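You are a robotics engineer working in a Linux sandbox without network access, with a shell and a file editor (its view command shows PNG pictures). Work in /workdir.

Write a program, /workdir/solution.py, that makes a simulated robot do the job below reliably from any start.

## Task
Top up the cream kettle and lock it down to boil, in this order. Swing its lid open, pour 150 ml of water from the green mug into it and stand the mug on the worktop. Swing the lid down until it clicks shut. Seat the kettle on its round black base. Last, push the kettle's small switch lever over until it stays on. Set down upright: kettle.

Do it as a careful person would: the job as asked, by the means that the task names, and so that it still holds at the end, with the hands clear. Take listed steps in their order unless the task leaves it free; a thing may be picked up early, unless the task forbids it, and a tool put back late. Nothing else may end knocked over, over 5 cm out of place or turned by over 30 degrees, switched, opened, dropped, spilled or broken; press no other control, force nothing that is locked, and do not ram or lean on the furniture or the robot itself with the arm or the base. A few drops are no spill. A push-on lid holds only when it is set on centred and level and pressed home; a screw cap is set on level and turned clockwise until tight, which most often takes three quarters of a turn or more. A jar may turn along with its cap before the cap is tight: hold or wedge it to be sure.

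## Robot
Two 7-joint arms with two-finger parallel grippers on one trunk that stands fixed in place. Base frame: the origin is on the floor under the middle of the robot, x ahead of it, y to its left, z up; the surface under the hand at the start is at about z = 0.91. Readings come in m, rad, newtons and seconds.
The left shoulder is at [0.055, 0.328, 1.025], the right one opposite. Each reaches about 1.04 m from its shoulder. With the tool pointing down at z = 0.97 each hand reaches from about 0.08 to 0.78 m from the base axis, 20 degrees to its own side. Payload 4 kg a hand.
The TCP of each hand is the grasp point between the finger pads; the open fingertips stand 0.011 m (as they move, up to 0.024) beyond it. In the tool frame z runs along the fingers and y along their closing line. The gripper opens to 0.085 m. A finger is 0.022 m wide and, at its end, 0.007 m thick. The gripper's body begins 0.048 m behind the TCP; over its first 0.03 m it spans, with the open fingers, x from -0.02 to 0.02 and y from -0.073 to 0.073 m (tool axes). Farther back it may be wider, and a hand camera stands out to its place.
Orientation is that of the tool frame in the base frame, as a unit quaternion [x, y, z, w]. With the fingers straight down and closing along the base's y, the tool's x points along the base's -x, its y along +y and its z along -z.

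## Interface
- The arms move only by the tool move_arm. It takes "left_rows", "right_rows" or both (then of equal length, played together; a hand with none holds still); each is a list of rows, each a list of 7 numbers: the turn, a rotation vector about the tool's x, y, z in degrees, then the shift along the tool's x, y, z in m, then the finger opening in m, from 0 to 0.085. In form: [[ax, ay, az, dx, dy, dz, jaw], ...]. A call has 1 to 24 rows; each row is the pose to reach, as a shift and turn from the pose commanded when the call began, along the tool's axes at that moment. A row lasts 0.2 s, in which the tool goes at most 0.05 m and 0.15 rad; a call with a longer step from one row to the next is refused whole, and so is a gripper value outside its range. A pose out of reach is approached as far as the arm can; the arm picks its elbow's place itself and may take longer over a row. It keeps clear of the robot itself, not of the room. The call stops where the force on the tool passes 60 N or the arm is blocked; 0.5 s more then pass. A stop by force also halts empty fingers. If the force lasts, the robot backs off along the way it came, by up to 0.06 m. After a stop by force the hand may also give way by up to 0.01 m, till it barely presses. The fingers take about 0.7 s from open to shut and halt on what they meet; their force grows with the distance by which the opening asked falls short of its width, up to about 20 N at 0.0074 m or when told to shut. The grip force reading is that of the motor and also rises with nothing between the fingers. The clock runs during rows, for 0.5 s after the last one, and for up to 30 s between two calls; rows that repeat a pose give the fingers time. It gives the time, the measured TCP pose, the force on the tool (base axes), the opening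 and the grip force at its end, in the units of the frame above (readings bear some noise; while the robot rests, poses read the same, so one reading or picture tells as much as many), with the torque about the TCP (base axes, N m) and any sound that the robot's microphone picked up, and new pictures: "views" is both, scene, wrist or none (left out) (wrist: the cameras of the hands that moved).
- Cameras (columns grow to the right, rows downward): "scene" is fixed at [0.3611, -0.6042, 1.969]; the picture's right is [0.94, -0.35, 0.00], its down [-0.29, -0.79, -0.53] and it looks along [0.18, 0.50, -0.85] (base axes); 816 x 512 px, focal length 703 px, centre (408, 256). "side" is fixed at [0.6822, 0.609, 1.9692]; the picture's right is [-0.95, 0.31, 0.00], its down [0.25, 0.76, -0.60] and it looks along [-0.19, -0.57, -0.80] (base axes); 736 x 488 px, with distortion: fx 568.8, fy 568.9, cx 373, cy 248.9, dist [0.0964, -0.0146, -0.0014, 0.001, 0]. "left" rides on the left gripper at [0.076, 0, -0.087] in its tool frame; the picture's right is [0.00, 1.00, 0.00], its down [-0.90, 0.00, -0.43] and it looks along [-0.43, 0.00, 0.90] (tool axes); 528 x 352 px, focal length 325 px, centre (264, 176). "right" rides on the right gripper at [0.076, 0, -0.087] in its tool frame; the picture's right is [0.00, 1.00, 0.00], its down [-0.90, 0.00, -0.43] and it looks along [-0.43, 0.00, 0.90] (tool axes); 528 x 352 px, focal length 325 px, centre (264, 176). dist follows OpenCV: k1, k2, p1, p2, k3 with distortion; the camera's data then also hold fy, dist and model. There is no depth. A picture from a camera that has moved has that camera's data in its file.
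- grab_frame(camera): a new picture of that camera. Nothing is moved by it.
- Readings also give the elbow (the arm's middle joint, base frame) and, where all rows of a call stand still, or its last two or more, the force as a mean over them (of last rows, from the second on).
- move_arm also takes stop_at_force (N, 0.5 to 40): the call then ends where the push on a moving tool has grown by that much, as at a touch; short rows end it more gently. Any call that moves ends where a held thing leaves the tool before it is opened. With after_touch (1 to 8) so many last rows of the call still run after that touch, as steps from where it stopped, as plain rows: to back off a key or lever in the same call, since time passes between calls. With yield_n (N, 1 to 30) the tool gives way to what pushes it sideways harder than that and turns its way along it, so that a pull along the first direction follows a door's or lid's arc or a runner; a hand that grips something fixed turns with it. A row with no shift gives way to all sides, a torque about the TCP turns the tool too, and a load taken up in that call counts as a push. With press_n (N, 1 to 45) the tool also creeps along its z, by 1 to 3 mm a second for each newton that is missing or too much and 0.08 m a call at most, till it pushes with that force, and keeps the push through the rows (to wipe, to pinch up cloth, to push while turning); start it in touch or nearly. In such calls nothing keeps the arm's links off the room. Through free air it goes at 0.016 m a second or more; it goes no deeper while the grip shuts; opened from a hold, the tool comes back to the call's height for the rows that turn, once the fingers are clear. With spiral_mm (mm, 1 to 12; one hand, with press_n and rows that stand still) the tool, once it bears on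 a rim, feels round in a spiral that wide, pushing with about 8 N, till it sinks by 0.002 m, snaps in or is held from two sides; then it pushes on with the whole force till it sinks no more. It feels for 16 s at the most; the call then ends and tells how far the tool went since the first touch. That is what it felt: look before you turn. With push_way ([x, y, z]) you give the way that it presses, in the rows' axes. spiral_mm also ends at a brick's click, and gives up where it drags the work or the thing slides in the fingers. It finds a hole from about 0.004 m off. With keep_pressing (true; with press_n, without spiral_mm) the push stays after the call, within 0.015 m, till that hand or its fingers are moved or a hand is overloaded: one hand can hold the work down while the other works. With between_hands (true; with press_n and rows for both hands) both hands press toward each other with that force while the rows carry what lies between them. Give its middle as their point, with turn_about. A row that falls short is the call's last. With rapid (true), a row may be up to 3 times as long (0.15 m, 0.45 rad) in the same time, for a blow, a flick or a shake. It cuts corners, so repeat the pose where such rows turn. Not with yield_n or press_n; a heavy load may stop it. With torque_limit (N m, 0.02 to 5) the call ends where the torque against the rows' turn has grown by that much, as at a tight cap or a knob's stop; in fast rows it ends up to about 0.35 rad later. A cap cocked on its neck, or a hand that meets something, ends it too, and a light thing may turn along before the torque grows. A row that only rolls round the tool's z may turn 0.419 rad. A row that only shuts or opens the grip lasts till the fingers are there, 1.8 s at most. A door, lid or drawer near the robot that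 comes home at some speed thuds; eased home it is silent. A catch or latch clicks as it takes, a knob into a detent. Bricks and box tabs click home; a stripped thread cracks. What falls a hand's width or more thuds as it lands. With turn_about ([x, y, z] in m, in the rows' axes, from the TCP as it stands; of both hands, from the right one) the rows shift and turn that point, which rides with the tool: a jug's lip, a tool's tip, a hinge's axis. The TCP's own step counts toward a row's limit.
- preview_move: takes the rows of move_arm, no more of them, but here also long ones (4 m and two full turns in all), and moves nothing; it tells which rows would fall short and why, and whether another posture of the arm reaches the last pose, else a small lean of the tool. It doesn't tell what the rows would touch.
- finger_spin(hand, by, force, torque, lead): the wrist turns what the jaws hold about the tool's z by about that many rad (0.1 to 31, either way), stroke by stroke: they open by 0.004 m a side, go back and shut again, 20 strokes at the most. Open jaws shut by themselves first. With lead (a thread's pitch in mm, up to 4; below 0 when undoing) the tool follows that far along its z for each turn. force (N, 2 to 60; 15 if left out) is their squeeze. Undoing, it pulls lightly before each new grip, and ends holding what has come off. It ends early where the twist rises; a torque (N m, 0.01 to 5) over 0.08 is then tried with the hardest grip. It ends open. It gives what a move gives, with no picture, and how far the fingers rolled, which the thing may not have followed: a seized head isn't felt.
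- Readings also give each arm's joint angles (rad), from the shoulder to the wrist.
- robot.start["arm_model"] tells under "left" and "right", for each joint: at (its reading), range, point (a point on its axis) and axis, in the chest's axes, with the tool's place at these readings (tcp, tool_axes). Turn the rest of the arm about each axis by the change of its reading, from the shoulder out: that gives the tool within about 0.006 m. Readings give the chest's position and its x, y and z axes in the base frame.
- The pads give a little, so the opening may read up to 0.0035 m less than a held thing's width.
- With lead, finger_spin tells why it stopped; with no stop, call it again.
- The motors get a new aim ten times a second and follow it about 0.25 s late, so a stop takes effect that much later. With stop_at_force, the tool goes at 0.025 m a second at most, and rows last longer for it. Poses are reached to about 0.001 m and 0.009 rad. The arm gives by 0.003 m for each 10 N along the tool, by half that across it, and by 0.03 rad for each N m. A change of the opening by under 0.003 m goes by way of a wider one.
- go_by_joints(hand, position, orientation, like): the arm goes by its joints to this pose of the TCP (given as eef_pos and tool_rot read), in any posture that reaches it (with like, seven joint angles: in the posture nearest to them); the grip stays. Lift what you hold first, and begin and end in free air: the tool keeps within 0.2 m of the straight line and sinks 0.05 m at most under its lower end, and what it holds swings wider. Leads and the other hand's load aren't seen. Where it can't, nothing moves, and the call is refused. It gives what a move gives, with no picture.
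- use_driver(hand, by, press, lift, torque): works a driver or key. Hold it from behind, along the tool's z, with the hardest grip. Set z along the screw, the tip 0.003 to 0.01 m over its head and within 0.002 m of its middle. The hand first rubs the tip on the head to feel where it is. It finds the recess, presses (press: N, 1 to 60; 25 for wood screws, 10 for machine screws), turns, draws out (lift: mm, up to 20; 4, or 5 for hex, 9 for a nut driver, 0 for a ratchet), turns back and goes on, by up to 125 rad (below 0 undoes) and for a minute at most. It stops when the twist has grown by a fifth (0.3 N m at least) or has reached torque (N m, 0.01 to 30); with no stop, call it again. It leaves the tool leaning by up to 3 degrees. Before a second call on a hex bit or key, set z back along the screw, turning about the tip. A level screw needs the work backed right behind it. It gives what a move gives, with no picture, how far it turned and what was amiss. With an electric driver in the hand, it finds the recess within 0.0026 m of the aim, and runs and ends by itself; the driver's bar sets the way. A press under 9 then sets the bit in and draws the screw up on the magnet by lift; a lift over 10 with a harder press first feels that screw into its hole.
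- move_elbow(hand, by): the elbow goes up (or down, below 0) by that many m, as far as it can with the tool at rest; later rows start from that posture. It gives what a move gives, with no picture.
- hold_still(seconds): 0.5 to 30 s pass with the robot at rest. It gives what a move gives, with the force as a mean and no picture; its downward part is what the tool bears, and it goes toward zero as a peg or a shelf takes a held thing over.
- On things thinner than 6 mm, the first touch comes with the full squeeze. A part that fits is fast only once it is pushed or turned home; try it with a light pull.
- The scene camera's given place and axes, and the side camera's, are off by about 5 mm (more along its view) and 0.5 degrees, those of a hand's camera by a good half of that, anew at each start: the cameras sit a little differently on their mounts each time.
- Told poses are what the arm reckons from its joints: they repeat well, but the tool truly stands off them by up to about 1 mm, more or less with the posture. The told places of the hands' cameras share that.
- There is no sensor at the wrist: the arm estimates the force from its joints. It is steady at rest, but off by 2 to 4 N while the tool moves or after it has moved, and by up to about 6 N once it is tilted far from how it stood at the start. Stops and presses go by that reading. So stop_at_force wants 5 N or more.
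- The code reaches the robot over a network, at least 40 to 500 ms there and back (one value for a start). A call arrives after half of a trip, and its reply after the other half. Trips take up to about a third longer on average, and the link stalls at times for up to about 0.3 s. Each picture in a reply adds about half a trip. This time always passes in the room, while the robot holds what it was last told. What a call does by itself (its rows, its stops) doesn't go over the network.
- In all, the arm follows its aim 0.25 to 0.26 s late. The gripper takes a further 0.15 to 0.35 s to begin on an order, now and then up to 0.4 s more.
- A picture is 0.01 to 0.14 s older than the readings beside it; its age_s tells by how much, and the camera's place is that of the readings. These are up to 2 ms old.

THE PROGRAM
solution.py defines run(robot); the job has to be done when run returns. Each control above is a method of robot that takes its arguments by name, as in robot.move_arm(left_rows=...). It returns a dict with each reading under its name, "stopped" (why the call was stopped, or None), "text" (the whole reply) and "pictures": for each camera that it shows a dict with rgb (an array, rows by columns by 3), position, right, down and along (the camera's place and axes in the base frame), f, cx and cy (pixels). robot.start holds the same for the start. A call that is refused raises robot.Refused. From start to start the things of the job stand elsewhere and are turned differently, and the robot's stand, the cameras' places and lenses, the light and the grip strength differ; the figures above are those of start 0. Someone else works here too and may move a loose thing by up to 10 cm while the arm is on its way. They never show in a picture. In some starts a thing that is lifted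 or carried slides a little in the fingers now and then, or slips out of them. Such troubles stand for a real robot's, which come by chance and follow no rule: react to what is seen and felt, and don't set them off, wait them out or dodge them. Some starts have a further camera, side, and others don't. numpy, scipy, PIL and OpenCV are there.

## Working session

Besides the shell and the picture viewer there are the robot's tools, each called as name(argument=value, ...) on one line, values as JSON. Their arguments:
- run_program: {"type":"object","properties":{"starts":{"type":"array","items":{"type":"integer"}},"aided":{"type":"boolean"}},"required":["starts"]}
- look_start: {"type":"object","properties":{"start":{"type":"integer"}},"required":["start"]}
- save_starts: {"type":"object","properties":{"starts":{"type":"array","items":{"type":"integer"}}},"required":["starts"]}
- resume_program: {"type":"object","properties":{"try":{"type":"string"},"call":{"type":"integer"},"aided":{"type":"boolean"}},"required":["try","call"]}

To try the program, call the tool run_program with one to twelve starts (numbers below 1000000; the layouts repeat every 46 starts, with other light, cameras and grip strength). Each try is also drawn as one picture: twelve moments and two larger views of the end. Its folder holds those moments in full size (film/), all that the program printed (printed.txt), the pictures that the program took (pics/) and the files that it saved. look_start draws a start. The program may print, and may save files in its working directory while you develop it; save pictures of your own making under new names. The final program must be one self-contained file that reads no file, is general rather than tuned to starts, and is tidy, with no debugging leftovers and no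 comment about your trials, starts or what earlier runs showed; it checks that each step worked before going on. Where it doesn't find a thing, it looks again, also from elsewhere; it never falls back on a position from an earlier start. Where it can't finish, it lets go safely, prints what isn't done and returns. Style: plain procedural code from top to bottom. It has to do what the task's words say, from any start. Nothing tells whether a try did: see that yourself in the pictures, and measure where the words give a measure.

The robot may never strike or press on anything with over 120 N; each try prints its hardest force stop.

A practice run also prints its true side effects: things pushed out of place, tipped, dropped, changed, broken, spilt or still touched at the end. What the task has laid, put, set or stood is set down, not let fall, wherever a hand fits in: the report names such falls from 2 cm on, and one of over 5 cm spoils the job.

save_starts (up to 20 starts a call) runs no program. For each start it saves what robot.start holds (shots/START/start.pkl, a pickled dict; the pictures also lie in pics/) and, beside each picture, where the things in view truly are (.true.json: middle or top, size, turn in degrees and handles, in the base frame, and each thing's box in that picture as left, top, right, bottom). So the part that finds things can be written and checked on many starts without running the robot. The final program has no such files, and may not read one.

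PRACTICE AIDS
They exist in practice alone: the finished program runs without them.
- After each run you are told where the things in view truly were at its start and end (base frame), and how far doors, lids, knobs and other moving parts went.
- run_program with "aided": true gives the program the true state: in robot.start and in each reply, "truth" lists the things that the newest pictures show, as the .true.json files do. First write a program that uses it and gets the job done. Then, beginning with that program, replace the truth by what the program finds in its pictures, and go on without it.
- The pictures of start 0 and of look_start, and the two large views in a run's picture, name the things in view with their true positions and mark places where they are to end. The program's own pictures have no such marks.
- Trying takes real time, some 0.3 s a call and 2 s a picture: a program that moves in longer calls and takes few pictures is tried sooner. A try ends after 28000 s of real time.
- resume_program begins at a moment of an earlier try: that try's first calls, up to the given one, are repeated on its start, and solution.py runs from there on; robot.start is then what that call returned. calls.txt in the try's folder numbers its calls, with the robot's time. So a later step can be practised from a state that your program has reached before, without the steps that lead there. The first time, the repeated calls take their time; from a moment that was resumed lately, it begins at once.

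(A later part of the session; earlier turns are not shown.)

```bash
cd /workdir; sed -n 1080,1626p solution.py
```

```text
            up, down = ([*way_in(pose @ grip, 0.07), raised(pose @ grip, lift)] for pose in (mug, goal))
            plans.append(new_plan(up + down[::-1], cost, thing="mug", grip=grip, lift=lift, goal=goal))
    return rate(bot, hand, plans, surroundings(bot, hand, "mug"), JAW_OPEN)


def pouring_pose(kettle, direction, lip_bearing, tilt):
    """The mug tipped in a direction over the lip that lies at a bearing from its handle.

    Both its lip and its foot stay low over the kettle's mouth, since a slow trickle runs down its outside.
    """
    tilts = np.radians([0, 25, 45, 60, 72])
    ahead = np.interp(tilt, tilts, [0.010, 0.014, 0.019, 0.017, 0.019])
    foot = np.interp(tilt, tilts, [0.030, 0.018, 0.007, 0.008, 0.009])
    lip = apply(kettle, UP * (KETTLE_RIM_Z + foot + MUG_HEIGHT * np.cos(tilt))) + ahead * heading(direction)
    return (make_pose(lip, UP * direction) @ make_pose(turn=LEFT * tilt)
            @ make_pose([-MUG_RADIUS, 0, -MUG_HEIGHT], -UP * lip_bearing))


def plan_pour(bot, hand):
    """Take the mug round its body from the side and tip it into the open kettle, between the fingers."""
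    mug, kettle = bot.things["mug"], bot.things["kettle"]
    solids = surroundings(bot, hand, "mug", "kettle") + kettle_solids(kettle, LID_OPEN)
    picks, tips, plans = [], [], []
    for course in courses_past_handle(POUR_PITCH):
        grip = mug_grip(course, POUR_PITCH)
        picks.append(new_plan(way_in(mug @ grip, 0.07) + [raised(mug @ grip, MUG_LIFT)], course=course, grip=grip))
    picks = rate(bot, hand, picks, solids, JAW_OPEN)
    for side, aside in itertools.product(degrees_range(-45, 45, 15), degrees_range(-30, 30, 10)) if picks else ():
        direction = yaw_of(kettle) + side / 2 + aside
        path = [pouring_pose(kettle, direction, side, tilt) @ mug_grip(0, POUR_PITCH)
                for tilt in np.radians([80, 60, 45, 25, 0])]
        tips.append(new_plan(path, direction=direction, side=side))
    for pick, tip in itertools.product(picks, rate(bot, hand, tips, solids, JAW_OPEN, load=MUG_LOAD)):
        lip = pick.course + tip.side
        if abs(wrap(lip)) > np.radians(69):
            plans.append(changed(pick, path=pick.path + tip.path[::-1], direction=tip.direction, lip=lip,
                                 cost=pick.cost + tip.cost + 0.3 * abs(wrap(tip.direction - lip - yaw_of(mug)))))
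    in_the_way = things_solids(bot, "mug", "kettle") + lid_solids(kettle, LID_OPEN)
    plans = [changed(plan, cost=passage_cost(plan.path[3:] @ np.linalg.inv(plan.grip), mug_balls(), in_the_way))
             for plan in sorted(plans, key=lambda plan: plan.cost)[:60]]
    return rate(bot, hand, plans, solids, JAW_OPEN, load=MUG_LOAD)


def plan_press(bot, hand):
    """Push the lever's paddle down with the tips of the shut fingers."""
    kettle = bot.things["kettle"]
    lever = lever_pose(kettle, 0)
    plans = []
    for aside, pitch in itertools.product(degrees_range(-90, 90, 30), np.radians([35, 50, 65])):
        tip = tool_pose(LEVER_PADDLE, np.pi + aside, pitch)
        touch = lever @ tip @ make_pose([0.011, 0, -fingertip(0)])
        near = raised(backed(touch, 0.03), 0.015)
        path = [raised(backed(near, 0.05), 0.05), near, raised(touch, 0.012), touch]
        if rooms_along(path, palm_balls(0), kettle_solids(kettle, 0)).min() > 0.012:
            plans.append(new_plan(path, 0.2 * abs(aside) + abs(pitch - np.radians(50))))
    return rate(bot, hand, plans, surroundings(bot, hand, "kettle", "base"), 0, kettle_solids(kettle, 0))


def hook_grip(side, roll):
    """Both fingers through the handle, to be spread; rolled, they bear against the handle's top and the body."""
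    rise = HOOK_RISE * roll / HOOK_ROLL
    return make_pose([0.091, 0.005 * side, 0.110 + rise], LEFT * roll) @ pose_along(0 * UP, side * LEFT, AHEAD)


def seat_pose(bot, yaw):
    return standing(*place(bot.things["base"])[:2], yaw, BASE_SEAT_Z)


def lever_costs(bot):
    """For each way that the kettle may face on its base, how hard the lever is to reach."""
    return {yaw: best_plan(bot, plan_press, kettle=seat_pose(bot, yaw), mug=None).cost
            for yaw in degrees_range(0, 340, 20)}


def carrying_way(bot, yaw, height):
    """The kettle's way onto its base at a height over the worktop, straight or bowed round what stands near."""
    kettle, seat, in_the_way = bot.things["kettle"], seat_pose(bot, yaw), things_solids(bot, "kettle", "base")
    seated_body = np.array([[0, 0, 0.025, 0.086], [0, 0, 0.155, 0.078]])
    room = min(0.012, rooms_along([seat], seated_body, things_solids(bot, "kettle", "base", "mug"))[0])
    shift, turn = place(seat) - place(kettle), wrap(yaw - yaw_of(kettle))
    ways = []
    for bow in (0, 0.2, -0.2):
        middle = place(kettle) + 0.6 * shift + bow * np.cross(UP, shift)
        stations = [standing(*at[:2], yaw_of(kettle) + share * turn, height)
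                    for at, share in ((place(kettle), 0), (middle, 0.6), (place(seat), 1))]
        stations = np.array([*stations, seat])
        passage = passage_cost(stations, kettle_balls(), in_the_way, room)
        ways.append(new_plan(stations, abs(bow) + 4 * height + passage))
        if ways[0].cost < 4 * height + 0.2:
            break
    return cheapest(ways)


def plan_carry(bot, hand, levers):
    """Carry the kettle by its handle to the base, and turn it so that the lever can be reached there."""
    kettle, plans = bot.things["kettle"], []
    for yaw, height in itertools.product(levers, (0.08, 0.125)):
        if np.isfinite(levers[yaw]) and abs(wrap(yaw - yaw_of(kettle))) < np.radians(150):
            way = carrying_way(bot, yaw, height)
            for side in (-1, 1):
                ends = (way_in(pose @ hook_grip(side, 0), 0.06) for pose in (kettle, way.path[-1]))
                grip = hook_grip(side, HOOK_ROLL)
                path = [*next(ends), *way.path @ grip, *next(ends)[::-1]]
                plans.append(new_plan(path, way.cost + 0.5 * levers[yaw], grip=grip, side=side, yaw=yaw))
    return rate(bot, hand, plans, surroundings(bot, hand, "kettle"), 0.06, load=KETTLE_LOAD,
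                swivels=ELBOW_SWIVELS + LEVEL_ELBOW_SWIVELS)


# ---------------------------------------------------------------- where to put things

def free_spots(bot, name, wished, turn, count):
    """The poses nearest to the wished x, y and yaw at which the kettle or the mug stands free on the worktop."""
    balls, border = (kettle_balls(), 0.11) if name == "kettle" else (mug_balls(), 0.07)
    solids, corner = things_solids(bot, name), np.linalg.inv(bot.things["kitchen"])
    shifts = np.arange(-6, 7) * 0.055
    changes = np.array(list(itertools.product(shifts, shifts, {0, -turn, turn})))
    spots = []
    for change in sorted(changes, key=lambda change: np.linalg.norm(change * [1, 1, 0.2])):
        spot = standing(*(wished + change))
        depth, across, _ = apply(corner, place(spot))
        if depth > border and SINK[0, 1] + border < across < -border and rooms_along([spot], balls, solids)[0] > 0.03:
            spots.append(spot)
        if len(spots) == count:
            break
    return spots


def first_good(options, good):
    """The first option that costs less than good, which grows as the search goes on; else the cheapest."""
    seen = []
    for option in options:
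        seen.append(option)
        if cheapest(seen).cost < good + 0.1 * len(seen):
            break
    return cheapest(seen)


def filling_places(bot, levers, count):
    """Places for the kettle, its present one first, each with the cost of filling it there and carrying it off."""
    for number, kettle in enumerate([bot.things["kettle"], *free_spots(bot, "kettle", HANDY_KETTLE, 0.26, count)]):
        cost = best_plan(bot, plan_pour, kettle=kettle).cost + (number > 0)
        if np.isfinite(cost):
            cost += best_plan(bot, plan_lid, 0, LID_OPEN, kettle=kettle).cost
            cost += 0.4 * min(best_plan(bot, plan_carry, levers, kettle=kettle).cost, 5)
        yield new_plan([], cost, goal=kettle)


def mug_shifts(bot, levers):
    """Ways to stand the mug where it is easier to pour from, each with the cost of the filling that follows."""
    for spot in free_spots(bot, "mug", HANDY_MUG, 0.4, 30):
        plan = best_plan(bot, plan_mug_shift, spot)
        if plan.cost < 5:
            filling = first_good(filling_places(supposing(bot, mug=spot), levers, 4), 6)
            yield changed(plan, cost=0.3 * plan.cost + 0.7 + filling.cost)


def slides_toward(bot, goal):
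    """The slide that brings the kettle to the goal, then those from whose end a second one does."""
    yield best_plan(bot, plan_slide, goal)
    for spot in free_spots(bot, "kettle", TURNING_PLACE, 0, 6):
        for turn in degrees_range(0, 330, 30):
            stop = standing(*place(spot)[:2], yaw_of(bot.things["kettle"]) + turn)
            plan = best_plan(bot, plan_slide, stop)
            if np.isfinite(plan.cost):
                yield changed(plan, cost=plan.cost + min(best_plan(bot, plan_slide, goal, kettle=stop).cost, 8))


def slide_toward(bot, goal):
    """The next slide on the kettle's way to the goal, or None."""
    if goal is bot.things["kettle"]:
        return None
    slide = first_good(slides_toward(bot, goal), 3.5)
    return slide if np.isfinite(slide.cost) else None


def move_before_filling(bot):
    """The next move of the mug or the kettle that the filling calls for, or None."""
    levers = lever_costs(bot)
    filling = first_good(filling_places(bot, levers, 12), 6)
    if filling.cost > 7:
        shift = first_good(mug_shifts(bot, levers), 7.5)
        if shift.cost < filling.cost:
            return shift
    return slide_toward(bot, filling.goal)


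def carrying_places(bot, levers):
    """Places for the kettle, each with the cost of sliding it there and carrying it to its base."""
    spots = [free_spots(bot, "kettle", wished, 0.4, 15) for wished in (HANDY_KETTLE, BEFORE_FAR_BASE)]
    for spot in itertools.chain(*zip(*spots)):
        cost = best_plan(bot, plan_carry, levers, kettle=spot, mug=None).cost
        if np.isfinite(cost):
            hindrance = min(best_plan(bot, plan_carry, levers, kettle=spot).cost - cost, 2)
            yield new_plan([], cost + 0.4 * (hindrance + min(best_plan(bot, plan_slide, spot).cost, 10)), goal=spot)


def place_to_carry_from(bot, levers):
    """Where the kettle should stand to be carried to its base: where it is, unless a slide makes it easier."""
    unhindered = best_plan(bot, plan_carry, levers, mug=None).cost
    if unhindered > 4 and off_base(bot.things) > BASE_RADIUS:
        other = first_good(carrying_places(changed(bot, lid=0.0), levers), 3.6)
        if other.cost < unhindered - 0.3:
            return other.goal
    return bot.things["kettle"]


def shifts_for_carrying(bot, levers, kettle):
    """Shifts of the mug, each with the cost of carrying the kettle to its base afterwards."""
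    mug = bot.things["mug"]
    for spot in free_spots(supposing(bot, kettle=kettle), "mug", (*place(mug)[:2], yaw_of(mug)), 0, 120)[3::3]:
        cost = best_plan(bot, plan_carry, levers, kettle=kettle, mug=spot).cost
        if np.isfinite(cost):
            shift = best_plan(bot, plan_mug_shift, spot)
            yield changed(shift, cost=cost + 0.4 * shift.cost)


def shift_before_carrying(bot, levers):
    """The shift of the mug that the carrying calls for, or None."""
    kettle = place_to_carry_from(bot, levers)
    hindered, unhindered = (best_plan(bot, plan_carry, levers, kettle=kettle, mug=mug).cost
                            for mug in (bot.things["mug"], None))
    if hindered > max(4, unhindered + 1):
        shift = first_good(shifts_for_carrying(bot, levers, kettle), unhindered + 0.9)
        if shift.cost < hindered:
            return shift
    return None


# ---------------------------------------------------------------- taking hold and letting go

def begin(bot, plan, name):
    """Bring a plan's hand to the first pose of its path."""
    if not np.isfinite(plan.cost):
        raise Setback(f"neither hand can get at the {name}")
    bot.planned = dict(bot.things)
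    rest(bot, other_hand(plan.hand))
    set_jaw(bot, plan.hand, plan.jaw)
    travel(bot, plan.hand, plan.joints)


def reach(bot, plan, name):
    """Bring the hand to a plan's grip, looking on the way; gives the path, moved along with the thing."""
    begin(bot, plan, name)
    for stop in (1, 2):
        look(bot, name)
        path = bot.things[name] @ np.linalg.inv(bot.planned[name]) @ plan.path
        bot.plan = plan
        if feel(bot, plan.hand, [path[stop]], 12):
            raise Setback(f"the hand met something on its way to the {name}")
    return path


def check_hold(bot, part, width):
    if abs(bot.width[bot.plan.hand] - width) > 0.005:
        raise Setback(f"the {part} is not between the fingers")


def pinch(bot, part, width):
    set_jaw(bot, bot.plan.hand, 0)
    check_hold(bot, part, width)


def held(bot):
    """The pose of the thing that is being carried."""
    return bot.tool[bot.plan.hand] @ np.linalg.inv(bot.plan.grip)


def let_go(bot):
    """Free the fingers of the hand that is at work, and draw it back."""
    plan, bot.plan = bot.plan, None
    if plan:
        set_jaw(bot, plan.hand, plan.jaw)
        glide(bot, plan.hand, way_in(bot.aim[plan.hand], 0.06)[1::-1], speed=0.08)


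def stand_back(bot):
    let_go(bot)
    for hand in HANDS:
        rest(bot, hand)


# ---------------------------------------------------------------- the mug

def take_mug(bot, plan):
    """Grip the mug and, while it still stands, learn how far off the hand's camera sees it; gives the water in it."""
    reach(bot, plan, "mug")
    pinch(bot, "mug", 2 * MUG_RADIUS)
    seen, water = gauge(bot, plan.hand, held(bot))
    mug = bot.things["mug"] = standing(*apply(seen, MUG_HEIGHT * UP)[:2], yaw_of(seen))
    plan.bias, plan.grip = np.linalg.inv(seen) @ mug, np.linalg.inv(mug) @ bot.tool[plan.hand]
    return water


def check_mug(bot):
    """See how the mug sits in the fingers by now; gives the water in it."""
    plan = bot.plan
    seen, water = gauge(bot, plan.hand, held(bot) @ np.linalg.inv(plan.bias))
    plan.grip = np.linalg.inv(seen @ plan.bias) @ bot.tool[plan.hand]
    return water


def carry_mug(bot, goal):
    """Move the mug to the goal, starting and ending gently."""
    hand, grip = bot.plan.hand, bot.plan.grip
    check_hold(bot, "mug", 2 * MUG_RADIUS)
    steps = in_steps([bot.aim[hand] @ np.linalg.inv(grip), goal], 0.001, 0.006)
    shares = np.linspace(0, 1, len(steps) // 12 + 4)[1:]
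    eased = (len(steps) - 1) * np.sin(shares * np.pi / 2) ** 2
    glide(bot, hand, [steps[round(number)] @ grip for number in eased], speed=0.24, spin=0.72)


def stand_mug(bot, spot):
    """Lower the mug until it stands at the spot, however it now sits in the fingers."""
    plan = bot.plan
    carry_mug(bot, raised(spot, 0.02))
    with contextlib.suppress(Setback):
        check_mug(bot)
    if not feel(bot, plan.hand, [raised(spot, 0.004) @ plan.grip], 8):
        feel(bot, plan.hand, [raised(spot, -0.003) @ plan.grip], 6, speed=0.006)
    bot.things["mug"] = spot


def shift_mug(bot, plan):
    take_mug(bot, plan)
    spot = bot.things["mug"]
    try:
        carry_mug(bot, raised(spot, plan.lift))
        check_mug(bot)
        carry_mug(bot, raised(plan.goal, plan.lift))
        spot = plan.goal
    finally:
        stand_mug(bot, spot)


def tilt_that_keeps(water):
    """The tilt at which so many millilitres stay in the mug."""
    return np.radians(np.interp(water, [0, 25, 57, 86, 117, 177, 200, 320], [81, 74, 69, 64, 59, 50, 46, 15]))


def tip_mug(bot, water, keep):
    """Tip the mug over the kettle in one even pour, till it keeps about so much of its water, and right it."""
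    plan = bot.plan
    brim, last = tilt_that_keeps(water), tilt_that_keeps(keep) + POUR_LEAD
    steady = min(brim + 0.14, last)
    rows = np.cumsum([0, 2, brim / 0.08, 5, (last - steady) / 0.032 + 0.1, 3, (last - 0.3) / 0.135, 3, 2])
    tilts = np.interp(np.arange(1, rows[-1] + 1), rows, [0, 0.06, brim - 0.175, steady, last, last, 0.3, 0.05, 0])
    poses = [pouring_pose(bot.things["kettle"], plan.direction, plan.lip, tilt) @ plan.grip for tilt in tilts]
    for part in np.split(poses, [int(rows[2])]):
        if play(bot, plan.hand, part):
            raise Setback("the pouring was stopped")


def pour(bot):
    plan = best_plan(bot, plan_pour)
    if plan.cost > 5.5 and rearrange(bot, move_before_filling(bot)):
        return
    readings = [take_mug(bot, plan)]
    spot = bot.things["mug"]
    try:
        carry_mug(bot, raised(spot, MUG_LIFT))
        for over_kettle in (False, True, True, True, False):
            pause(bot, 1.5)
            readings.append(check_mug(bot))
            if bot.mugful:
                bot.poured = bot.mugful - readings[-1]
            if bot.poured > WANTED_ML - SPARE_ML:
                break
            look(bot, "kettle", mug=held(bot))
            if not bot.lid:
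                raise Setback("the lid does not stand open")
            carry_mug(bot, pouring_pose(bot.things["kettle"], plan.direction, plan.lip, 0))
            if over_kettle:
                bot.mugful = bot.mugful or np.median(readings)
                tip_mug(bot, bot.mugful - bot.poured, bot.mugful - WANTED_ML)
    finally:
        carry_mug(bot, raised(spot, MUG_LIFT))
        stand_mug(bot, spot)


# ---------------------------------------------------------------- the kettle

def slide_kettle(bot, plan):
    path = reach(bot, plan, "kettle")
    pinch(bot, "kettle", HANDLE_WIDTH)
    drift = np.linspace(place(path[2]) - place(plan.path[2]), 0 * UP, len(path) - 4)
    way = np.array(path[2:-2])
    way[:, :3, 3] = place(np.array(plan.path[2:-2])) + drift
    glide(bot, plan.hand, way[1:], speed=0.05, spin=0.4)
    bot.things["kettle"] = plan.goal


def rearrange(bot, move):
    """Make the move, if there is one; tells whether there was."""
    if move:
        (slide_kettle if move.thing == "kettle" else shift_mug)(bot, move)
    return bool(move)


def swing_lid(bot, angle):
    plan = best_plan(bot, plan_lid, bot.lid, angle)
    path = reach(bot, plan, "kettle")
    pinch(bot, "lid's knob", KNOB_WIDTH)
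    glide(bot, plan.hand, path[3:-3], speed=0.05, spin=0.5)
    feel(bot, plan.hand, [path[-3]], 12, speed=0.01)
    check_hold(bot, "lid's knob", KNOB_WIDTH)
    bot.lid = LID_OPEN * (angle > 0)
    if bot.lid:
        bot.clicks = 0


def open_lid(bot):
    if not rearrange(bot, move_before_filling(bot)):
        swing_lid(bot, LID_OPEN + LID_OVERRUN)


def shut_lid(bot):
    """Swing the lid down once the mug has its last place; a lid that is down without a click is raised again."""
    if not bot.lid:
        swing_lid(bot, LID_OPEN + LID_OVERRUN)
    elif not rearrange(bot, shift_before_carrying(bot, lever_costs(bot))):
        swing_lid(bot, -LID_OVERRUN)


def hooking_poses(kettle, side):
    """The tool's poses from the slack fingers in the handle to those that just bear the kettle."""
    return [kettle @ hook_grip(side, roll) for roll in np.linspace(0, HOOK_ROLL, 5)]


def can_still_land(bot):
    """Whether the kettle can be seated as it is held, and switched on, with the things where they are by now."""
    plan = bot.plan
    levers = {plan.yaw: best_plan(bot, plan_press, kettle=seat_pose(bot, plan.yaw)).cost}
    return any(other.side == plan.side for other in plan_carry(bot, plan.hand, levers))


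def shift_to_base(bot, lowered):
    """The level shift that takes the hanging kettle over the middle of the base; lowered, it may hide the base."""
    expected = held(bot)
    kettle = observe(bot, kettle=expected).get("kettle", expected)
    if "base" in missing(bot) and not lowered:
        raise Setback("the base is no longer in sight")
    if not can_still_land(bot):
        check_places(bot)
    return (place(bot.things["base"]) - place(kettle)) * [1, 1, 0]


def land_kettle(bot, spot):
    """Lower the kettle, which hangs over the spot, into the base's rim, again if it misses; gives where it is then."""
    hand, grip = bot.plan.hand, bot.plan.grip
    for lowered in (False, True, True):
        shift = shift_to_base(bot, lowered)
        if lowered and np.linalg.norm(shift) < SEAT_PLAY:
            break
        over, spot = raised(bot.aim[hand], HOVER * lowered), make_pose(shift) @ spot
        glide(bot, hand, [over, make_pose(shift) @ over, raised(spot, HOVER) @ grip], speed=0.03)
        glide(bot, hand, [raised(spot, -0.003) @ grip], speed=0.015)
    return spot


def carry_kettle(bot, plan):
    """Hook the kettle and set it on its base; after a setback it is taken back to where it stood."""
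    path = reach(bot, plan, "kettle")
    hand, spot, way_back = plan.hand, bot.things["kettle"], []
    set_jaw(bot, hand, JAW_OPEN)
    unladen = bot.force[hand][2]
    try:
        glide(bot, hand, [*hooking_poses(spot, plan.side), path[3]], speed=0.025, spin=0.15)
        way_back = [path[3]]
        if unladen - bot.force[hand][2] < 6:
            raise Setback("the kettle does not hang on the fingers")
        observe(bot, kettle=held(bot))
        check_places(bot)
        for station in plan.path[4:6]:
            glide(bot, hand, [station], speed=0.07, spin=0.3)
            way_back.insert(0, station)
        spot, way_back = land_kettle(bot, plan.path[6] @ np.linalg.inv(plan.grip)), []
    finally:
        glide(bot, hand, way_back, speed=0.07, spin=0.3)
        glide(bot, hand, hooking_poses(spot, plan.side)[::-1], speed=0.015, spin=0.15)
        bot.things["kettle"] = spot


def seat_kettle(bot):
    levers = lever_costs(bot)
    if rearrange(bot, slide_toward(bot, place_to_carry_from(bot, levers))):
        return
    plan = best_plan(bot, plan_carry, levers)
    if np.isfinite(plan.cost) or not rearrange(bot, shift_before_carrying(bot, levers)):
        carry_kettle(bot, plan)
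        bot.presses = 0


def switch_on(bot):
    plan = best_plan(bot, plan_press)
    path = reach(bot, plan, "kettle")
    feel(bot, plan.hand, [raised(path[3], -0.016)], 12, speed=0.01)
    glide(bot, plan.hand, path[2::-1], speed=0.06)
    bot.plan = None
    set_jaw(bot, plan.hand, 0.045)
    bot.lever = LEVER_ON * lamp_is_lit(bot, plan.hand)
    bot.presses += 1


# ---------------------------------------------------------------- the job

def off_seat(bot):
    """How far the kettle's foot is, at the most, from where it belongs on the base."""
    kettle, foot = bot.things["kettle"], lathe((KETTLE_RADIUS, 0))
    return np.linalg.norm(apply(kettle, foot) - apply(seat_pose(bot, yaw_of(kettle)), foot), axis=1).max()


def is_seated(bot):
    return off_base(bot.things) < SEAT_PLAY and off_seat(bot) < 0.02


def steps_left(bot):
    """The parts of the job that are not done, in their order."""
    filled = bot.poured > WANTED_ML - SPARE_ML
    steps = [("open the lid", open_lid, filled or bot.lid),
             ("pour the water", pour, filled),
             ("shut the lid", shut_lid, filled and not bot.lid and bot.clicks),
             ("seat the kettle", seat_kettle, bot.lever or not missing(bot) and is_seated(bot) and bot.presses < 2),
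             ("switch it on", switch_on, bot.lever)]
    return {words: step for words, step, done in steps if not done}


def run(robot):
    bot = wake(robot)
    tries = collections.Counter()
    while TRIES not in tries.values():
        words = "find the things"
        try:
            stand_back(bot)
            survey(bot)
            if not steps_left(bot):
                break
            words, step = next(iter(steps_left(bot).items()))
            step(bot)
        except (Setback, robot.Refused) as trouble:
            print(f"Could not {words}: {trouble}")
        tries[words] += 1
    with contextlib.suppress(Setback, robot.Refused):
        stand_back(bot)
    if steps_left(bot):
        print("Not done:", ", ".join(steps_left(bot)))
    else:
        print(f"Done, with {bot.poured:.0f} ml poured.")
```

run_program(starts=[121071,412754,898981,796310,518685,632147,542356,900843,714960,778609,544231,178966])

```text
start 121071: the program ran to its end; ended at 482 s after 237 calls; force stops 0; side effects: none; picture: runs/053_start121071/film.png
truly, at the start (base frame, m): kettle lid middle [0.521, -0.213, 1.109], turned to -0.0 degrees (shut 0.0, open 82.0); mug middle [0.457, 0.238, 0.957], turned 72.0 degrees; kettle middle [0.547, -0.225, 1.008], turned -25.0 degrees; left kitchen unit worktop top [0.638, -0.047, 0.91], turned -90.0 degrees; kettle base top [0.806, 0.247, 0.927], turned -95.0 degrees; kettle switch middle [0.528, -0.323, 0.932], turned to -0.0 degrees (shut 0.0, open 14.0); microwave power dial middle [0.46, 0.477, 1.044], turned to 180.0 degrees (shut 0.0, open 180.0); microwave timer dial middle [0.46, 0.477, 0.947], turned to 0.0 degrees (shut 0.0, open 300.0); microwave door middle [0.488, 0.706, 0.991],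 turned to 0.0 degrees (shut 0.0, open 100.0)
truly, at the end (base frame, m): kettle lid middle [0.803, 0.218, 1.125], turned to -0.0 degrees (shut 0.0, open 82.0); mug middle [0.455, 0.241, 0.957], turned 74.0 degrees; kettle middle [0.807, 0.19, 1.024], turned -80.0 degrees; left kitchen unit worktop top [0.638, -0.047, 0.91], turned -90.0 degrees; kettle switch middle [0.718, 0.15, 0.939], turned to 14.0 degrees (shut 0.0, open 14.0); microwave power dial middle [0.46, 0.477, 1.044], turned to 180.0 degrees (shut 0.0, open 180.0); microwave timer dial middle [0.46, 0.477, 0.947], turned to 0.0 degrees (shut 0.0, open 300.0); microwave door middle [0.488, 0.706, 0.991], turned to 0.0 degrees (shut 0.0, open 100.0)
truly, parts that move: kettle lid turns from 0 (shut) to 82 (open) degrees: -0 at the start, -0 to 82 on the way, -0 at the end; kettle switch turns from 0 (shut) to 14 (open) degrees: -0 at the start, -0 to 14 on the way, 14 at the end; microwave power dial turns from 0 (shut) to 180 (open) degrees: 180 at the start, 180 to 180 on the way, 180 at the end; microwave timer dial turns from 0 (shut) to 300 (open) degrees: 0 at the start, 0 to 0 on the way, 0 at the end; microwave door turns from 0 (shut) to 100 (open) degrees: 0 at the start, 0 to 0 on the way, 0 at the end
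Done, with 147 ml poured.

start 412754: the program ran to its end; ended at 400 s after 232 calls; force stops 0; side effects: none; picture: runs/053_start412754/film.png
truly, at the start (base frame, m): kettle lid middle [0.679, -0.312, 1.109], turned to -0.0 degrees (shut 0.0, open 82.0); mug middle [0.276, 0.079, 0.957], turned -65.0 degrees; kettle middle [0.651, -0.307, 1.008], turned 172.0 degrees; left kitchen unit worktop top [0.538, 0.003, 0.91], turned -90.0 degrees; kettle base top [0.662, 0.266, 0.927], turned 176.0 degrees; kettle switch middle [0.641, -0.208, 0.932], turned to -0.0 degrees (shut 0.0, open 14.0); microwave timer dial middle [0.36, 0.527, 0.947], turned to 0.0 degrees (shut 0.0, open 300.0); kettle base middle [0.662, 0.266, 0.921], turned -4.0 degrees; kettle base cord middle [0.763, 0.221, 0.968]; microwave door middle [0.388, 0.756, 0.991], turned to 0.0 degrees (shut 0.0, open 100.0)
truly, at the end (base frame, m): kettle lid middle [0.667, 0.262, 1.125], turned to -0.0 degrees (shut 0.0, open 82.0); mug middle [0.489, 0.246, 0.957], turned 41.0 degrees; kettle middle [0.68, 0.237, 1.024], turned -60.0 degrees; left kitchen unit worktop top [0.538, 0.003, 0.91], turned -90.0 degrees; kettle base top [0.662, 0.266, 0.927], turned 176.0 degrees; kettle switch middle [0.609, 0.169, 0.939], turned to 14.0 degrees (shut 0.0, open 14.0); microwave power dial middle [0.36, 0.527, 1.044], turned to 180.0 degrees (shut 0.0, open 180.0); tap spout middle [0.7, -0.67, 1.182], turned to 0.0 degrees (shut 0.0, open 60.0); microwave timer dial middle [0.36, 0.527, 0.947], turned to 0.0 degrees (shut 0.0, open 300.0)
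truly, parts that move: kettle lid turns from 0 (shut) to 82 (open) degrees: -0 at the start, -0 to 82 on the way, -0 at the end; kettle switch turns from 0 (shut) to 14 (open) degrees: -0 at the start, -0 to 14 on the way, 14 at the end; microwave timer dial turns from 0 (shut) to 300 (open) degrees: 0 at the start, 0 to 0 on the way, 0 at the end; microwave door turns from 0 (shut) to 100 (open) degrees: 0 at the start, 0 to 0 on the way, 0 at the end; tap spout turns from 0 (shut) to 60 (open) degrees: 0 at the start, 0 to 0 on the way, 0 at the end; microwave power dial turns from 0 (shut) to 180 (open) degrees: 180 at the start, 180 to 180 on the way, 180 at the end
Done, with 152 ml poured.

start 898981: the program ran to its end; ended at 534 s after 267 calls; force stops 0; side effects: none; picture: runs/053_start898981/film.png
truly, at the start (base frame, m): kettle lid middle [0.493, -0.143, 1.109], turned to -0.0 degrees (shut 0.0, open 82.0); mug middle [0.489, 0.111, 0.957], turned 154.0 degrees; kettle middle [0.494, -0.171, 1.008], turned -86.0 degrees; left kitchen unit worktop top [0.688, -0.047, 0.91], turned -90.0 degrees; kettle base top [0.856, 0.246, 0.927], turned -178.0 degrees; kettle switch middle [0.4, -0.202, 0.932], turned to -0.0 degrees (shut 0.0, open 14.0); microwave power dial middle [0.51, 0.477, 1.044], turned to 180.0 degrees (shut 0.0, open 180.0); microwave timer dial middle [0.51, 0.477, 0.947], turned to 0.0 degrees (shut 0.0, open 300.0); microwave door middle [0.538, 0.706, 0.991], turned to 0.0 degrees (shut 0.0, open 100.0)
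truly, at the end (base frame, m): kettle lid middle [0.853, 0.236, 1.128], turned to -0.0 degrees (shut 0.0, open 82.0); mug middle [0.545, 0.254, 0.957], turned 43.0 degrees; kettle middle [0.863, 0.211, 1.027], turned -79.0 degrees; left kitchen unit worktop top [0.688, -0.047, 0.91], turned -90.0 degrees; kettle switch middle [0.778, 0.172, 0.937], turned to 14.0 degrees (shut 0.0, open 14.0); microwave power dial middle [0.51, 0.477, 1.044], turned to 180.0 degrees (shut 0.0, open 180.0); microwave timer dial middle [0.51, 0.477, 0.947], turned to 0.0 degrees (shut 0.0, open 300.0)
truly, parts that move: kettle lid turns from 0 (shut) to 82 (open) degrees: -0 at the start, -0 to 82 on the way, -0 at the end; kettle switch turns from 0 (shut) to 14 (open) degrees: -0 at the start, -0 to 14 on the way, 14 at the end; microwave power dial turns from 0 (shut) to 180 (open) degrees: 180 at the start, 180 to 180 on the way, 180 at the end; microwave timer dial turns from 0 (shut) to 300 (open) degrees: 0 at the start, 0 to 0 on the way, 0 at the end; microwave door turns from 0 (shut) to 100 (open) degrees: 0 at the start, 0 to 0 on the way, 0 at the end
Done, with 151 ml poured.

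start 796310: the program ran to its end; ended at 672 s after 283 calls; force stops 0; side effects: none; picture: runs/053_start796310/film.png
truly, at the start (base frame, m): kettle lid middle [0.523, -0.244, 1.109], turned to -0.0 degrees (shut 0.0, open 82.0); mug middle [0.577, 0.23, 0.957], turned -121.0 degrees; kettle middle [0.535, -0.218, 1.008], turned 65.0 degrees; left kitchen unit worktop top [0.738, -0.097, 0.91], turned -90.0 degrees; kettle base top [0.826, 0.058, 0.927], turned 132.0 degrees; kettle switch middle [0.633, -0.237, 0.932], turned to -0.0 degrees (shut 0.0, open 14.0); microwave power dial middle [0.56, 0.427, 1.044], turned to 180.0 degrees (shut 0.0, open 180.0); microwave timer dial middle [0.56, 0.427, 0.947], turned to 0.0 degrees (shut 0.0, open 300.0); microwave door middle [0.588, 0.656, 0.991], turned to 0.0 degrees (shut 0.0, open 100.0)
truly, at the end (base frame, m): kettle lid middle [0.825, 0.058, 1.125], turned to -0.0 degrees (shut 0.0, open 82.0); mug middle [0.542, 0.187, 0.957], turned 39.0 degrees; kettle middle [0.82, 0.03, 1.024], turned -100.0 degrees; left kitchen unit worktop top [0.738, -0.097, 0.91], turned -90.0 degrees; kettle switch middle [0.722, 0.023, 0.938], turned to 14.0 degrees (shut 0.0, open 14.0); microwave power dial middle [0.56, 0.427, 1.044], turned to 180.0 degrees (shut 0.0, open 180.0); microwave timer dial middle [0.56, 0.427, 0.947], turned to 0.0 degrees (shut 0.0, open 300.0)
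truly, parts that move: kettle lid turns from 0 (shut) to 82 (open) degrees: -0 at the start, -0 to 82 on the way, -0 at the end; kettle switch turns from 0 (shut) to 14 (open) degrees: -0 at the start, -0 to 14 on the way, 14 at the end; microwave power dial turns from 0 (shut) to 180 (open) degrees: 180 at the start, 180 to 180 on the way, 180 at the end; microwave timer dial turns from 0 (shut) to 300 (open) degrees: 0 at the start, 0 to 0 on the way, 0 at the end; microwave door turns from 0 (shut) to 100 (open) degrees: 0 at the start, 0 to 0 on the way, 0 at the end
Done, with 150 ml poured.

start 518685: the program ran to its end; ended at 466 s after 241 calls; force stops 0; side effects: none; picture: runs/053_start518685/film.png
truly, at the start (base frame, m): kettle lid middle [0.391, -0.35, 1.109], turned to -0.0 degrees (shut 0.0, open 82.0); mug middle [0.397, 0.095, 0.957], turned 20.0 degrees; kettle middle [0.407, -0.327, 1.008], turned 56.0 degrees; left kitchen unit worktop top [0.538, -0.097, 0.91], turned -90.0 degrees; kettle base top [0.638, 0.074, 0.927], turned 126.0 degrees; kettle switch middle [0.5, -0.362, 0.932], turned to -0.0 degrees (shut 0.0, open 14.0); microwave power dial middle [0.36, 0.427, 1.044], turned to 180.0 degrees (shut 0.0, open 180.0); microwave timer dial middle [0.36, 0.427, 0.947], turned to 0.0 degrees (shut 0.0, open 300.0); kettle base middle [0.638, 0.074, 0.921], turned -54.0 degrees; kettle base cord middle [0.805, 0.047, 0.94]; kettle base plug middle [0.838, -0.02, 1.08], turned -90.0 degrees; microwave cord middle [0.788, 0.504, 0.949]
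truly, at the end (base frame, m): kettle lid middle [0.64, 0.072, 1.125], turned to -0.0 degrees (shut 0.0, open 82.0); mug middle [0.492, 0.194, 0.957], turned 46.0 degrees; kettle middle [0.644, 0.045, 1.024], turned -80.0 degrees; left kitchen unit worktop top [0.538, -0.097, 0.91], turned -90.0 degrees; kettle switch middle [0.554, 0.005, 0.939], turned to 14.0 degrees (shut 0.0, open 14.0); microwave power dial middle [0.36, 0.427, 1.044], turned to 180.0 degrees (shut 0.0, open 180.0); microwave timer dial middle [0.36, 0.427, 0.947], turned to 0.0 degrees (shut 0.0, open 300.0); microwave door middle [0.388, 0.656, 0.991], turned to 0.0 degrees (shut 0.0, open 100.0)
truly, parts that move: kettle lid turns from 0 (shut) to 82 (open) degrees: -0 at the start, -0 to 82 on the way, -0 at the end; kettle switch turns from 0 (shut) to 14 (open) degrees: -0 at the start, -0 to 14 on the way, 14 at the end; microwave power dial turns from 0 (shut) to 180 (open) degrees: 180 at the start, 180 to 180 on the way, 180 at the end; microwave timer dial turns from 0 (shut) to 300 (open) degrees: 0 at the start, 0 to 0 on the way, 0 at the end; microwave door turns from 0 (shut) to 100 (open) degrees: 0 at the start, 0 to 0 on the way, 0 at the end
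Done, with 153 ml poured.

start 632147: the program ran to its end; ended at 546 s after 278 calls; force stops 0; side effects: none; picture: runs/053_start632147/film.png
truly, at the start (base frame, m): kettle lid middle [0.586, -0.236, 1.109], turned to -0.0 degrees (shut 0.0, open 82.0); mug middle [0.457, 0.046, 0.957], turned 7.0 degrees; kettle middle [0.601, -0.212, 1.008], turned 60.0 degrees; left kitchen unit worktop top [0.638, -0.047, 0.91], turned -90.0 degrees; kettle base top [0.815, 0.231, 0.927], turned 34.0 degrees; kettle switch middle [0.696, -0.24, 0.932], turned to -0.0 degrees (shut 0.0, open 14.0); microwave power dial middle [0.46, 0.477, 1.044], turned to 180.0 degrees (shut 0.0, open 180.0); microwave timer dial middle [0.46, 0.477, 0.947], turned to 0.0 degrees (shut 0.0, open 300.0); microwave door middle [0.488, 0.706, 0.991], turned to 0.0 degrees (shut 0.0, open 100.0)
truly, at the end (base frame, m): kettle lid middle [0.816, 0.231, 1.125], turned to -0.0 degrees (shut 0.0, open 82.0); mug middle [0.509, 0.22, 0.957], turned 8.0 degrees; kettle middle [0.821, 0.204, 1.024], turned -78.0 degrees; left kitchen unit worktop top [0.638, -0.047, 0.91], turned -90.0 degrees; kettle switch middle [0.733, 0.161, 0.938], turned to 14.0 degrees (shut 0.0, open 14.0); microwave power dial middle [0.46, 0.477, 1.044], turned to 180.0 degrees (shut 0.0, open 180.0); microwave timer dial middle [0.46, 0.477, 0.947], turned to 0.0 degrees (shut 0.0, open 300.0); microwave door middle [0.488, 0.706, 0.991], turned to 0.0 degrees (shut 0.0, open 100.0)
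truly, parts that move: kettle lid turns from 0 (shut) to 82 (open) degrees: -0 at the start, -0 to 82 on the way, -0 at the end; kettle switch turns from 0 (shut) to 14 (open) degrees: -0 at the start, -0 to 14 on the way, 14 at the end; microwave power dial turns from 0 (shut) to 180 (open) degrees: 180 at the start, 180 to 180 on the way, 180 at the end; microwave timer dial turns from 0 (shut) to 300 (open) degrees: 0 at the start, 0 to 0 on the way, 0 at the end; microwave door turns from 0 (shut) to 100 (open) degrees: 0 at the start, 0 to 0 on the way, 0 at the end
Done, with 148 ml poured.

start 542356: the program ran to its end; ended at 549 s after 293 calls; force stops 0; side effects: kettle base cord was pushed out of place; picture: runs/053_start542356/film.png
truly, at the start (base frame, m): kettle lid middle [0.576, -0.211, 1.109], turned to -0.0 degrees (shut 0.0, open 82.0); mug middle [0.287, 0.116, 0.957], turned 42.0 degrees; kettle middle [0.559, -0.189, 1.008], turned 130.0 degrees; left kitchen unit worktop top [0.538, 0.003, 0.91], turned -90.0 degrees; kettle base top [0.511, 0.289, 0.927], turned 15.0 degrees; kettle switch middle [0.617, -0.108, 0.932], turned to -0.0 degrees (shut 0.0, open 14.0); microwave power dial middle [0.36, 0.527, 1.044], turned to 180.0 degrees (shut 0.0, open 180.0); kettle base middle [0.511, 0.289, 0.921], turned -165.0 degrees; microwave timer dial middle [0.36, 0.527, 0.947], turned to 0.0 degrees (shut 0.0, open 300.0); kettle base cord middle [0.675, 0.133, 0.971]
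truly, at the end (base frame, m): kettle lid middle [0.552, 0.325, 1.125], turned to -0.0 degrees (shut 0.0, open 82.0); mug middle [0.706, 0.133, 0.957], turned 3.0 degrees; kettle middle [0.565, 0.301, 1.024], turned -60.0 degrees; left kitchen unit worktop top [0.538, 0.003, 0.91], turned -90.0 degrees; kettle switch middle [0.494, 0.233, 0.938], turned to 14.0 degrees (shut 0.0, open 14.0); microwave power dial middle [0.36, 0.527, 1.044], turned to 180.0 degrees (shut 0.0, open 180.0); tap spout middle [0.7, -0.67, 1.182], turned to 0.0 degrees (shut 0.0, open 60.0); microwave timer dial middle [0.36, 0.527, 0.947], turned to 0.0 degrees (shut 0.0, open 300.0); microwave plug middle [0.822, 0.55, 1.22], turned -90.0 degrees
truly, parts that move: kettle lid turns from 0 (shut) to 82 (open) degrees: -0 at the start, -0 to 82 on the way, -0 at the end; kettle switch turns from 0 (shut) to 14 (open) degrees: -0 at the start, -0 to 14 on the way, 14 at the end; microwave power dial turns from 0 (shut) to 180 (open) degrees: 180 at the start, 180 to 180 on the way, 180 at the end; microwave timer dial turns from 0 (shut) to 300 (open) degrees: 0 at the start, 0 to 0 on the way, 0 at the end; tap spout turns from 0 (shut) to 60 (open) degrees: 0 at the start, 0 to 0 on the way, 0 at the end
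Done, with 143 ml poured.

start 900843: the program ran to its end; ended at 562 s after 261 calls; force stops 0; side effects: none; picture: runs/053_start900843/film.png
truly, at the start (base frame, m): kettle lid middle [0.502, -0.214, 1.109], turned to -0.0 degrees (shut 0.0, open 82.0); mug middle [0.46, 0.279, 0.957], turned 15.0 degrees; kettle middle [0.512, -0.24, 1.008], turned -67.0 degrees; left kitchen unit worktop top [0.688, -0.047, 0.91], turned -90.0 degrees; kettle base top [0.909, 0.084, 0.927], turned 10.0 degrees; kettle switch middle [0.432, -0.299, 0.932], turned to -0.0 degrees (shut 0.0, open 14.0); microwave power dial middle [0.51, 0.477, 1.044], turned to 180.0 degrees (shut 0.0, open 180.0); microwave timer dial middle [0.51, 0.477, 0.947], turned to 0.0 degrees (shut 0.0, open 300.0); microwave door middle [0.538, 0.706, 0.991], turned to 0.0 degrees (shut 0.0, open 100.0)
truly, at the end (base frame, m): kettle lid middle [0.91, 0.076, 1.125], turned to -0.0 degrees (shut 0.0, open 82.0); mug middle [0.71, 0.253, 0.957], turned 48.0 degrees; kettle middle [0.896, 0.052, 1.024], turned -120.0 degrees; left kitchen unit worktop top [0.688, -0.047, 0.91], turned -90.0 degrees; kettle switch middle [0.801, 0.079, 0.939], turned to 14.0 degrees (shut 0.0, open 14.0); microwave power dial middle [0.51, 0.477, 1.044], turned to 180.0 degrees (shut 0.0, open 180.0); microwave timer dial middle [0.51, 0.477, 0.947], turned to 0.0 degrees (shut 0.0, open 300.0)
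truly, parts that move: kettle lid turns from 0 (shut) to 82 (open) degrees: -0 at the start, -0 to 82 on the way, -0 at the end; kettle switch turns from 0 (shut) to 14 (open) degrees: -0 at the start, -0 to 14 on the way, 14 at the end; microwave power dial turns from 0 (shut) to 180 (open) degrees: 180 at the start, 180 to 180 on the way, 180 at the end; microwave timer dial turns from 0 (shut) to 300 (open) degrees: 0 at the start, 0 to 0 on the way, 0 at the end; microwave door turns from 0 (shut) to 100 (open) degrees: 0 at the start, 0 to 0 on the way, 0 at the end
Done, with 152 ml poured.

start 714960: the program ran to its end; ended at 534 s after 258 calls; force stops 0; side effects: none; picture: runs/053_start714960/film.png
truly, at the start (base frame, m): kettle lid middle [0.702, -0.294, 1.109], turned to -0.0 degrees (shut 0.0, open 82.0); mug middle [0.505, 0.138, 0.957], turned 109.0 degrees; kettle middle [0.726, -0.28, 1.008], turned 31.0 degrees; left kitchen unit worktop top [0.588, -0.047, 0.91], turned -90.0 degrees; kettle base top [0.713, 0.075, 0.927], turned 2.0 degrees; kettle switch middle [0.796, -0.351, 0.932], turned to -0.0 degrees (shut 0.0, open 14.0); microwave power dial middle [0.41, 0.477, 1.044], turned to 180.0 degrees (shut 0.0, open 180.0); microwave timer dial middle [0.41, 0.477, 0.947], turned to 0.0 degrees (shut 0.0, open 300.0); microwave door middle [0.438, 0.706, 0.991], turned to 0.0 degrees (shut 0.0, open 100.0)
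truly, at the end (base frame, m): kettle lid middle [0.714, 0.07, 1.125], turned to -0.0 degrees (shut 0.0, open 82.0); mug middle [0.544, 0.19, 0.957], turned 37.0 degrees; kettle middle [0.708, 0.042, 1.024], turned -101.0 degrees; left kitchen unit worktop top [0.588, -0.047, 0.91], turned -90.0 degrees; kettle switch middle [0.61, 0.038, 0.939], turned to 14.0 degrees (shut 0.0, open 14.0); microwave power dial middle [0.41, 0.477, 1.044], turned to 180.0 degrees (shut 0.0, open 180.0); microwave timer dial middle [0.41, 0.477, 0.947], turned to 0.0 degrees (shut 0.0, open 300.0); microwave door middle [0.438, 0.706, 0.991], turned to 0.0 degrees (shut 0.0, open 100.0)
truly, parts that move: kettle lid turns from 0 (shut) to 82 (open) degrees: -0 at the start, -0 to 82 on the way, -0 at the end; kettle switch turns from 0 (shut) to 14 (open) degrees: -0 at the start, -0 to 14 on the way, 14 at the end; microwave power dial turns from 0 (shut) to 180 (open) degrees: 180 at the start, 180 to 180 on the way, 180 at the end; microwave timer dial turns from 0 (shut) to 300 (open) degrees: 0 at the start, 0 to 0 on the way, 0 at the end; microwave door turns from 0 (shut) to 100 (open) degrees: 0 at the start, 0 to 0 on the way, 0 at the end
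Done, with 146 ml poured.

start 778609: the program ran to its end; ended at 431 s after 235 calls; force stops 0; side effects: none; picture: runs/053_start778609/film.png
truly, at the start (base frame, m): kettle lid middle [0.623, -0.276, 1.109], turned to -0.0 degrees (shut 0.0, open 82.0); mug middle [0.447, 0.22, 0.957], turned 132.0 degrees; kettle middle [0.613, -0.302, 1.008], turned -111.0 degrees; left kitchen unit worktop top [0.588, -0.097, 0.91], turned -90.0 degrees; kettle base top [0.642, 0.0, 0.927], turned -64.0 degrees; kettle switch middle [0.514, -0.29, 0.932], turned to -0.0 degrees (shut 0.0, open 14.0); microwave power dial middle [0.41, 0.427, 1.044], turned to 180.0 degrees (shut 0.0, open 180.0); microwave timer dial middle [0.41, 0.427, 0.947], turned to 0.0 degrees (shut 0.0, open 300.0); microwave door middle [0.438, 0.656, 0.991], turned to 0.0 degrees (shut 0.0, open 100.0)
truly, at the end (base frame, m): kettle lid middle [0.646, -0.026, 1.131], turned to -0.0 degrees (shut 0.0, open 82.0); mug middle [0.541, 0.198, 0.957], turned 42.0 degrees; kettle middle [0.639, -0.043, 1.028], turned -102.0 degrees; left kitchen unit worktop top [0.588, -0.097, 0.91], turned -90.0 degrees; kettle switch middle [0.54, -0.037, 0.944], turned to 14.0 degrees (shut 0.0, open 14.0); microwave power dial middle [0.41, 0.427, 1.044], turned to 180.0 degrees (shut 0.0, open 180.0); microwave timer dial middle [0.41, 0.427, 0.947], turned to 0.0 degrees (shut 0.0, open 300.0); microwave door middle [0.438, 0.656, 0.991], turned to 0.0 degrees (shut 0.0, open 100.0)
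truly, parts that move: kettle lid turns from 0 (shut) to 82 (open) degrees: -0 at the start, -0 to 82 on the way, -0 at the end; kettle switch turns from 0 (shut) to 14 (open) degrees: -0 at the start, -0 to 14 on the way, 14 at the end; microwave power dial turns from 0 (shut) to 180 (open) degrees: 180 at the start, 180 to 180 on the way, 180 at the end; microwave timer dial turns from 0 (shut) to 300 (open) degrees: 0 at the start, 0 to 0 on the way, 0 at the end; microwave door turns from 0 (shut) to 100 (open) degrees: 0 at the start, 0 to 0 on the way, 0 at the end; tap spout turns from 0 (shut) to 60 (open) degrees: 0 at the start, 0 to 0 on the way, 0 at the end
Done, with 149 ml poured.

start 544231: the program ran to its end; ended at 283 s after 177 calls; force stops 0; side effects: none; picture: runs/053_start544231/film.png
truly, at the start (base frame, m): kettle lid middle [0.557, -0.23, 1.109], turned to -0.0 degrees (shut 0.0, open 82.0); mug middle [0.605, 0.014, 0.957], turned -23.0 degrees; kettle middle [0.533, -0.244, 1.008], turned -149.0 degrees; left kitchen unit worktop top [0.588, -0.047, 0.91], turned -90.0 degrees; kettle base top [0.497, 0.208, 0.927], turned 80.0 degrees; kettle switch middle [0.463, -0.174, 0.932], turned to -0.0 degrees (shut 0.0, open 14.0); microwave power dial middle [0.41, 0.477, 1.044], turned to 180.0 degrees (shut 0.0, open 180.0); microwave timer dial middle [0.41, 0.477, 0.947], turned to 0.0 degrees (shut 0.0, open 300.0); kettle base middle [0.497, 0.208, 0.921], turned -100.0 degrees; microwave door middle [0.438, 0.706, 0.991], turned to 0.0 degrees (shut 0.0, open 100.0)
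truly, at the end (base frame, m): kettle lid middle [0.501, 0.205, 1.125], turned to -0.0 degrees (shut 0.0, open 82.0); mug middle [0.607, 0.014, 0.957], turned -27.0 degrees; kettle middle [0.505, 0.177, 1.024], turned -81.0 degrees; left kitchen unit worktop top [0.588, -0.047, 0.91], turned -90.0 degrees; kettle switch middle [0.414, 0.138, 0.939], turned to 14.0 degrees (shut 0.0, open 14.0); microwave power dial middle [0.41, 0.477, 1.044], turned to 180.0 degrees (shut 0.0, open 180.0); microwave timer dial middle [0.41, 0.477, 0.947], turned to 0.0 degrees (shut 0.0, open 300.0); microwave door middle [0.438, 0.706, 0.991], turned to 0.0 degrees (shut 0.0, open 100.0)
truly, parts that move: kettle lid turns from 0 (shut) to 82 (open) degrees: -0 at the start, -0 to 82 on the way, -0 at the end; kettle switch turns from 0 (shut) to 14 (open) degrees: -0 at the start, -0 to 14 on the way, 14 at the end; microwave power dial turns from 0 (shut) to 180 (open) degrees: 180 at the start, 180 to 180 on the way, 180 at the end; microwave timer dial turns from 0 (shut) to 300 (open) degrees: 0 at the start, 0 to 0 on the way, 0 at the end; microwave door turns from 0 (shut) to 100 (open) degrees: 0 at the start, 0 to 0 on the way, 0 at the end
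Done, with 151 ml poured.

start 178966: the program ran to its end; ended at 516 s after 255 calls; force stops 0; side effects: none; picture: runs/053_start178966/film.png
truly, at the start (base frame, m): kettle lid middle [0.627, -0.17, 1.109], turned to -0.0 degrees (shut 0.0, open 82.0); mug middle [0.336, 0.313, 0.957], turned 1.0 degrees; kettle middle [0.623, -0.142, 1.008], turned 99.0 degrees; left kitchen unit worktop top [0.588, 0.003, 0.91], turned -90.0 degrees; kettle base top [0.614, 0.29, 0.927], turned 95.0 degrees; kettle switch middle [0.714, -0.102, 0.932], turned to -0.0 degrees (shut 0.0, open 14.0); microwave power dial middle [0.41, 0.527, 1.044], turned to 180.0 degrees (shut 0.0, open 180.0); microwave timer dial middle [0.41, 0.527, 0.947], turned to 0.0 degrees (shut 0.0, open 300.0); kettle base middle [0.614, 0.29, 0.921], turned -85.0 degrees; microwave door middle [0.438, 0.756, 0.991], turned to 0.0 degrees (shut 0.0, open 100.0)
truly, at the end (base frame, m): kettle lid middle [0.62, 0.288, 1.125], turned to -0.0 degrees (shut 0.0, open 82.0); mug middle [0.49, 0.126, 0.957], turned 18.0 degrees; kettle middle [0.646, 0.278, 1.024], turned -21.0 degrees; left kitchen unit worktop top [0.588, 0.003, 0.91], turned -90.0 degrees; kettle switch middle [0.634, 0.18, 0.939], turned to 14.0 degrees (shut 0.0, open 14.0); microwave power dial middle [0.41, 0.527, 1.044], turned to 180.0 degrees (shut 0.0, open 180.0); microwave timer dial middle [0.41, 0.527, 0.947], turned to 0.0 degrees (shut 0.0, open 300.0); tap spout middle [0.75, -0.67, 1.182], turned to 0.0 degrees (shut 0.0, open 60.0)
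truly, parts that move: kettle lid turns from 0 (shut) to 82 (open) degrees: -0 at the start, -0 to 82 on the way, -0 at the end; kettle switch turns from 0 (shut) to 14 (open) degrees: -0 at the start, -0 to 14 on the way, 14 at the end; microwave power dial turns from 0 (shut) to 180 (open) degrees: 180 at the start, 180 to 180 on the way, 180 at the end; microwave timer dial turns from 0 (shut) to 300 (open) degrees: 0 at the start, 0 to 0 on the way, 0 at the end; microwave door turns from 0 (shut) to 100 (open) degrees: 0 at the start, 0 to 0 on the way, 0 at the end; tap spout turns from 0 (shut) to 60 (open) degrees: 0 at the start, 0 to 0 on the way, 0 at the end
Done, with 147 ml poured.
```

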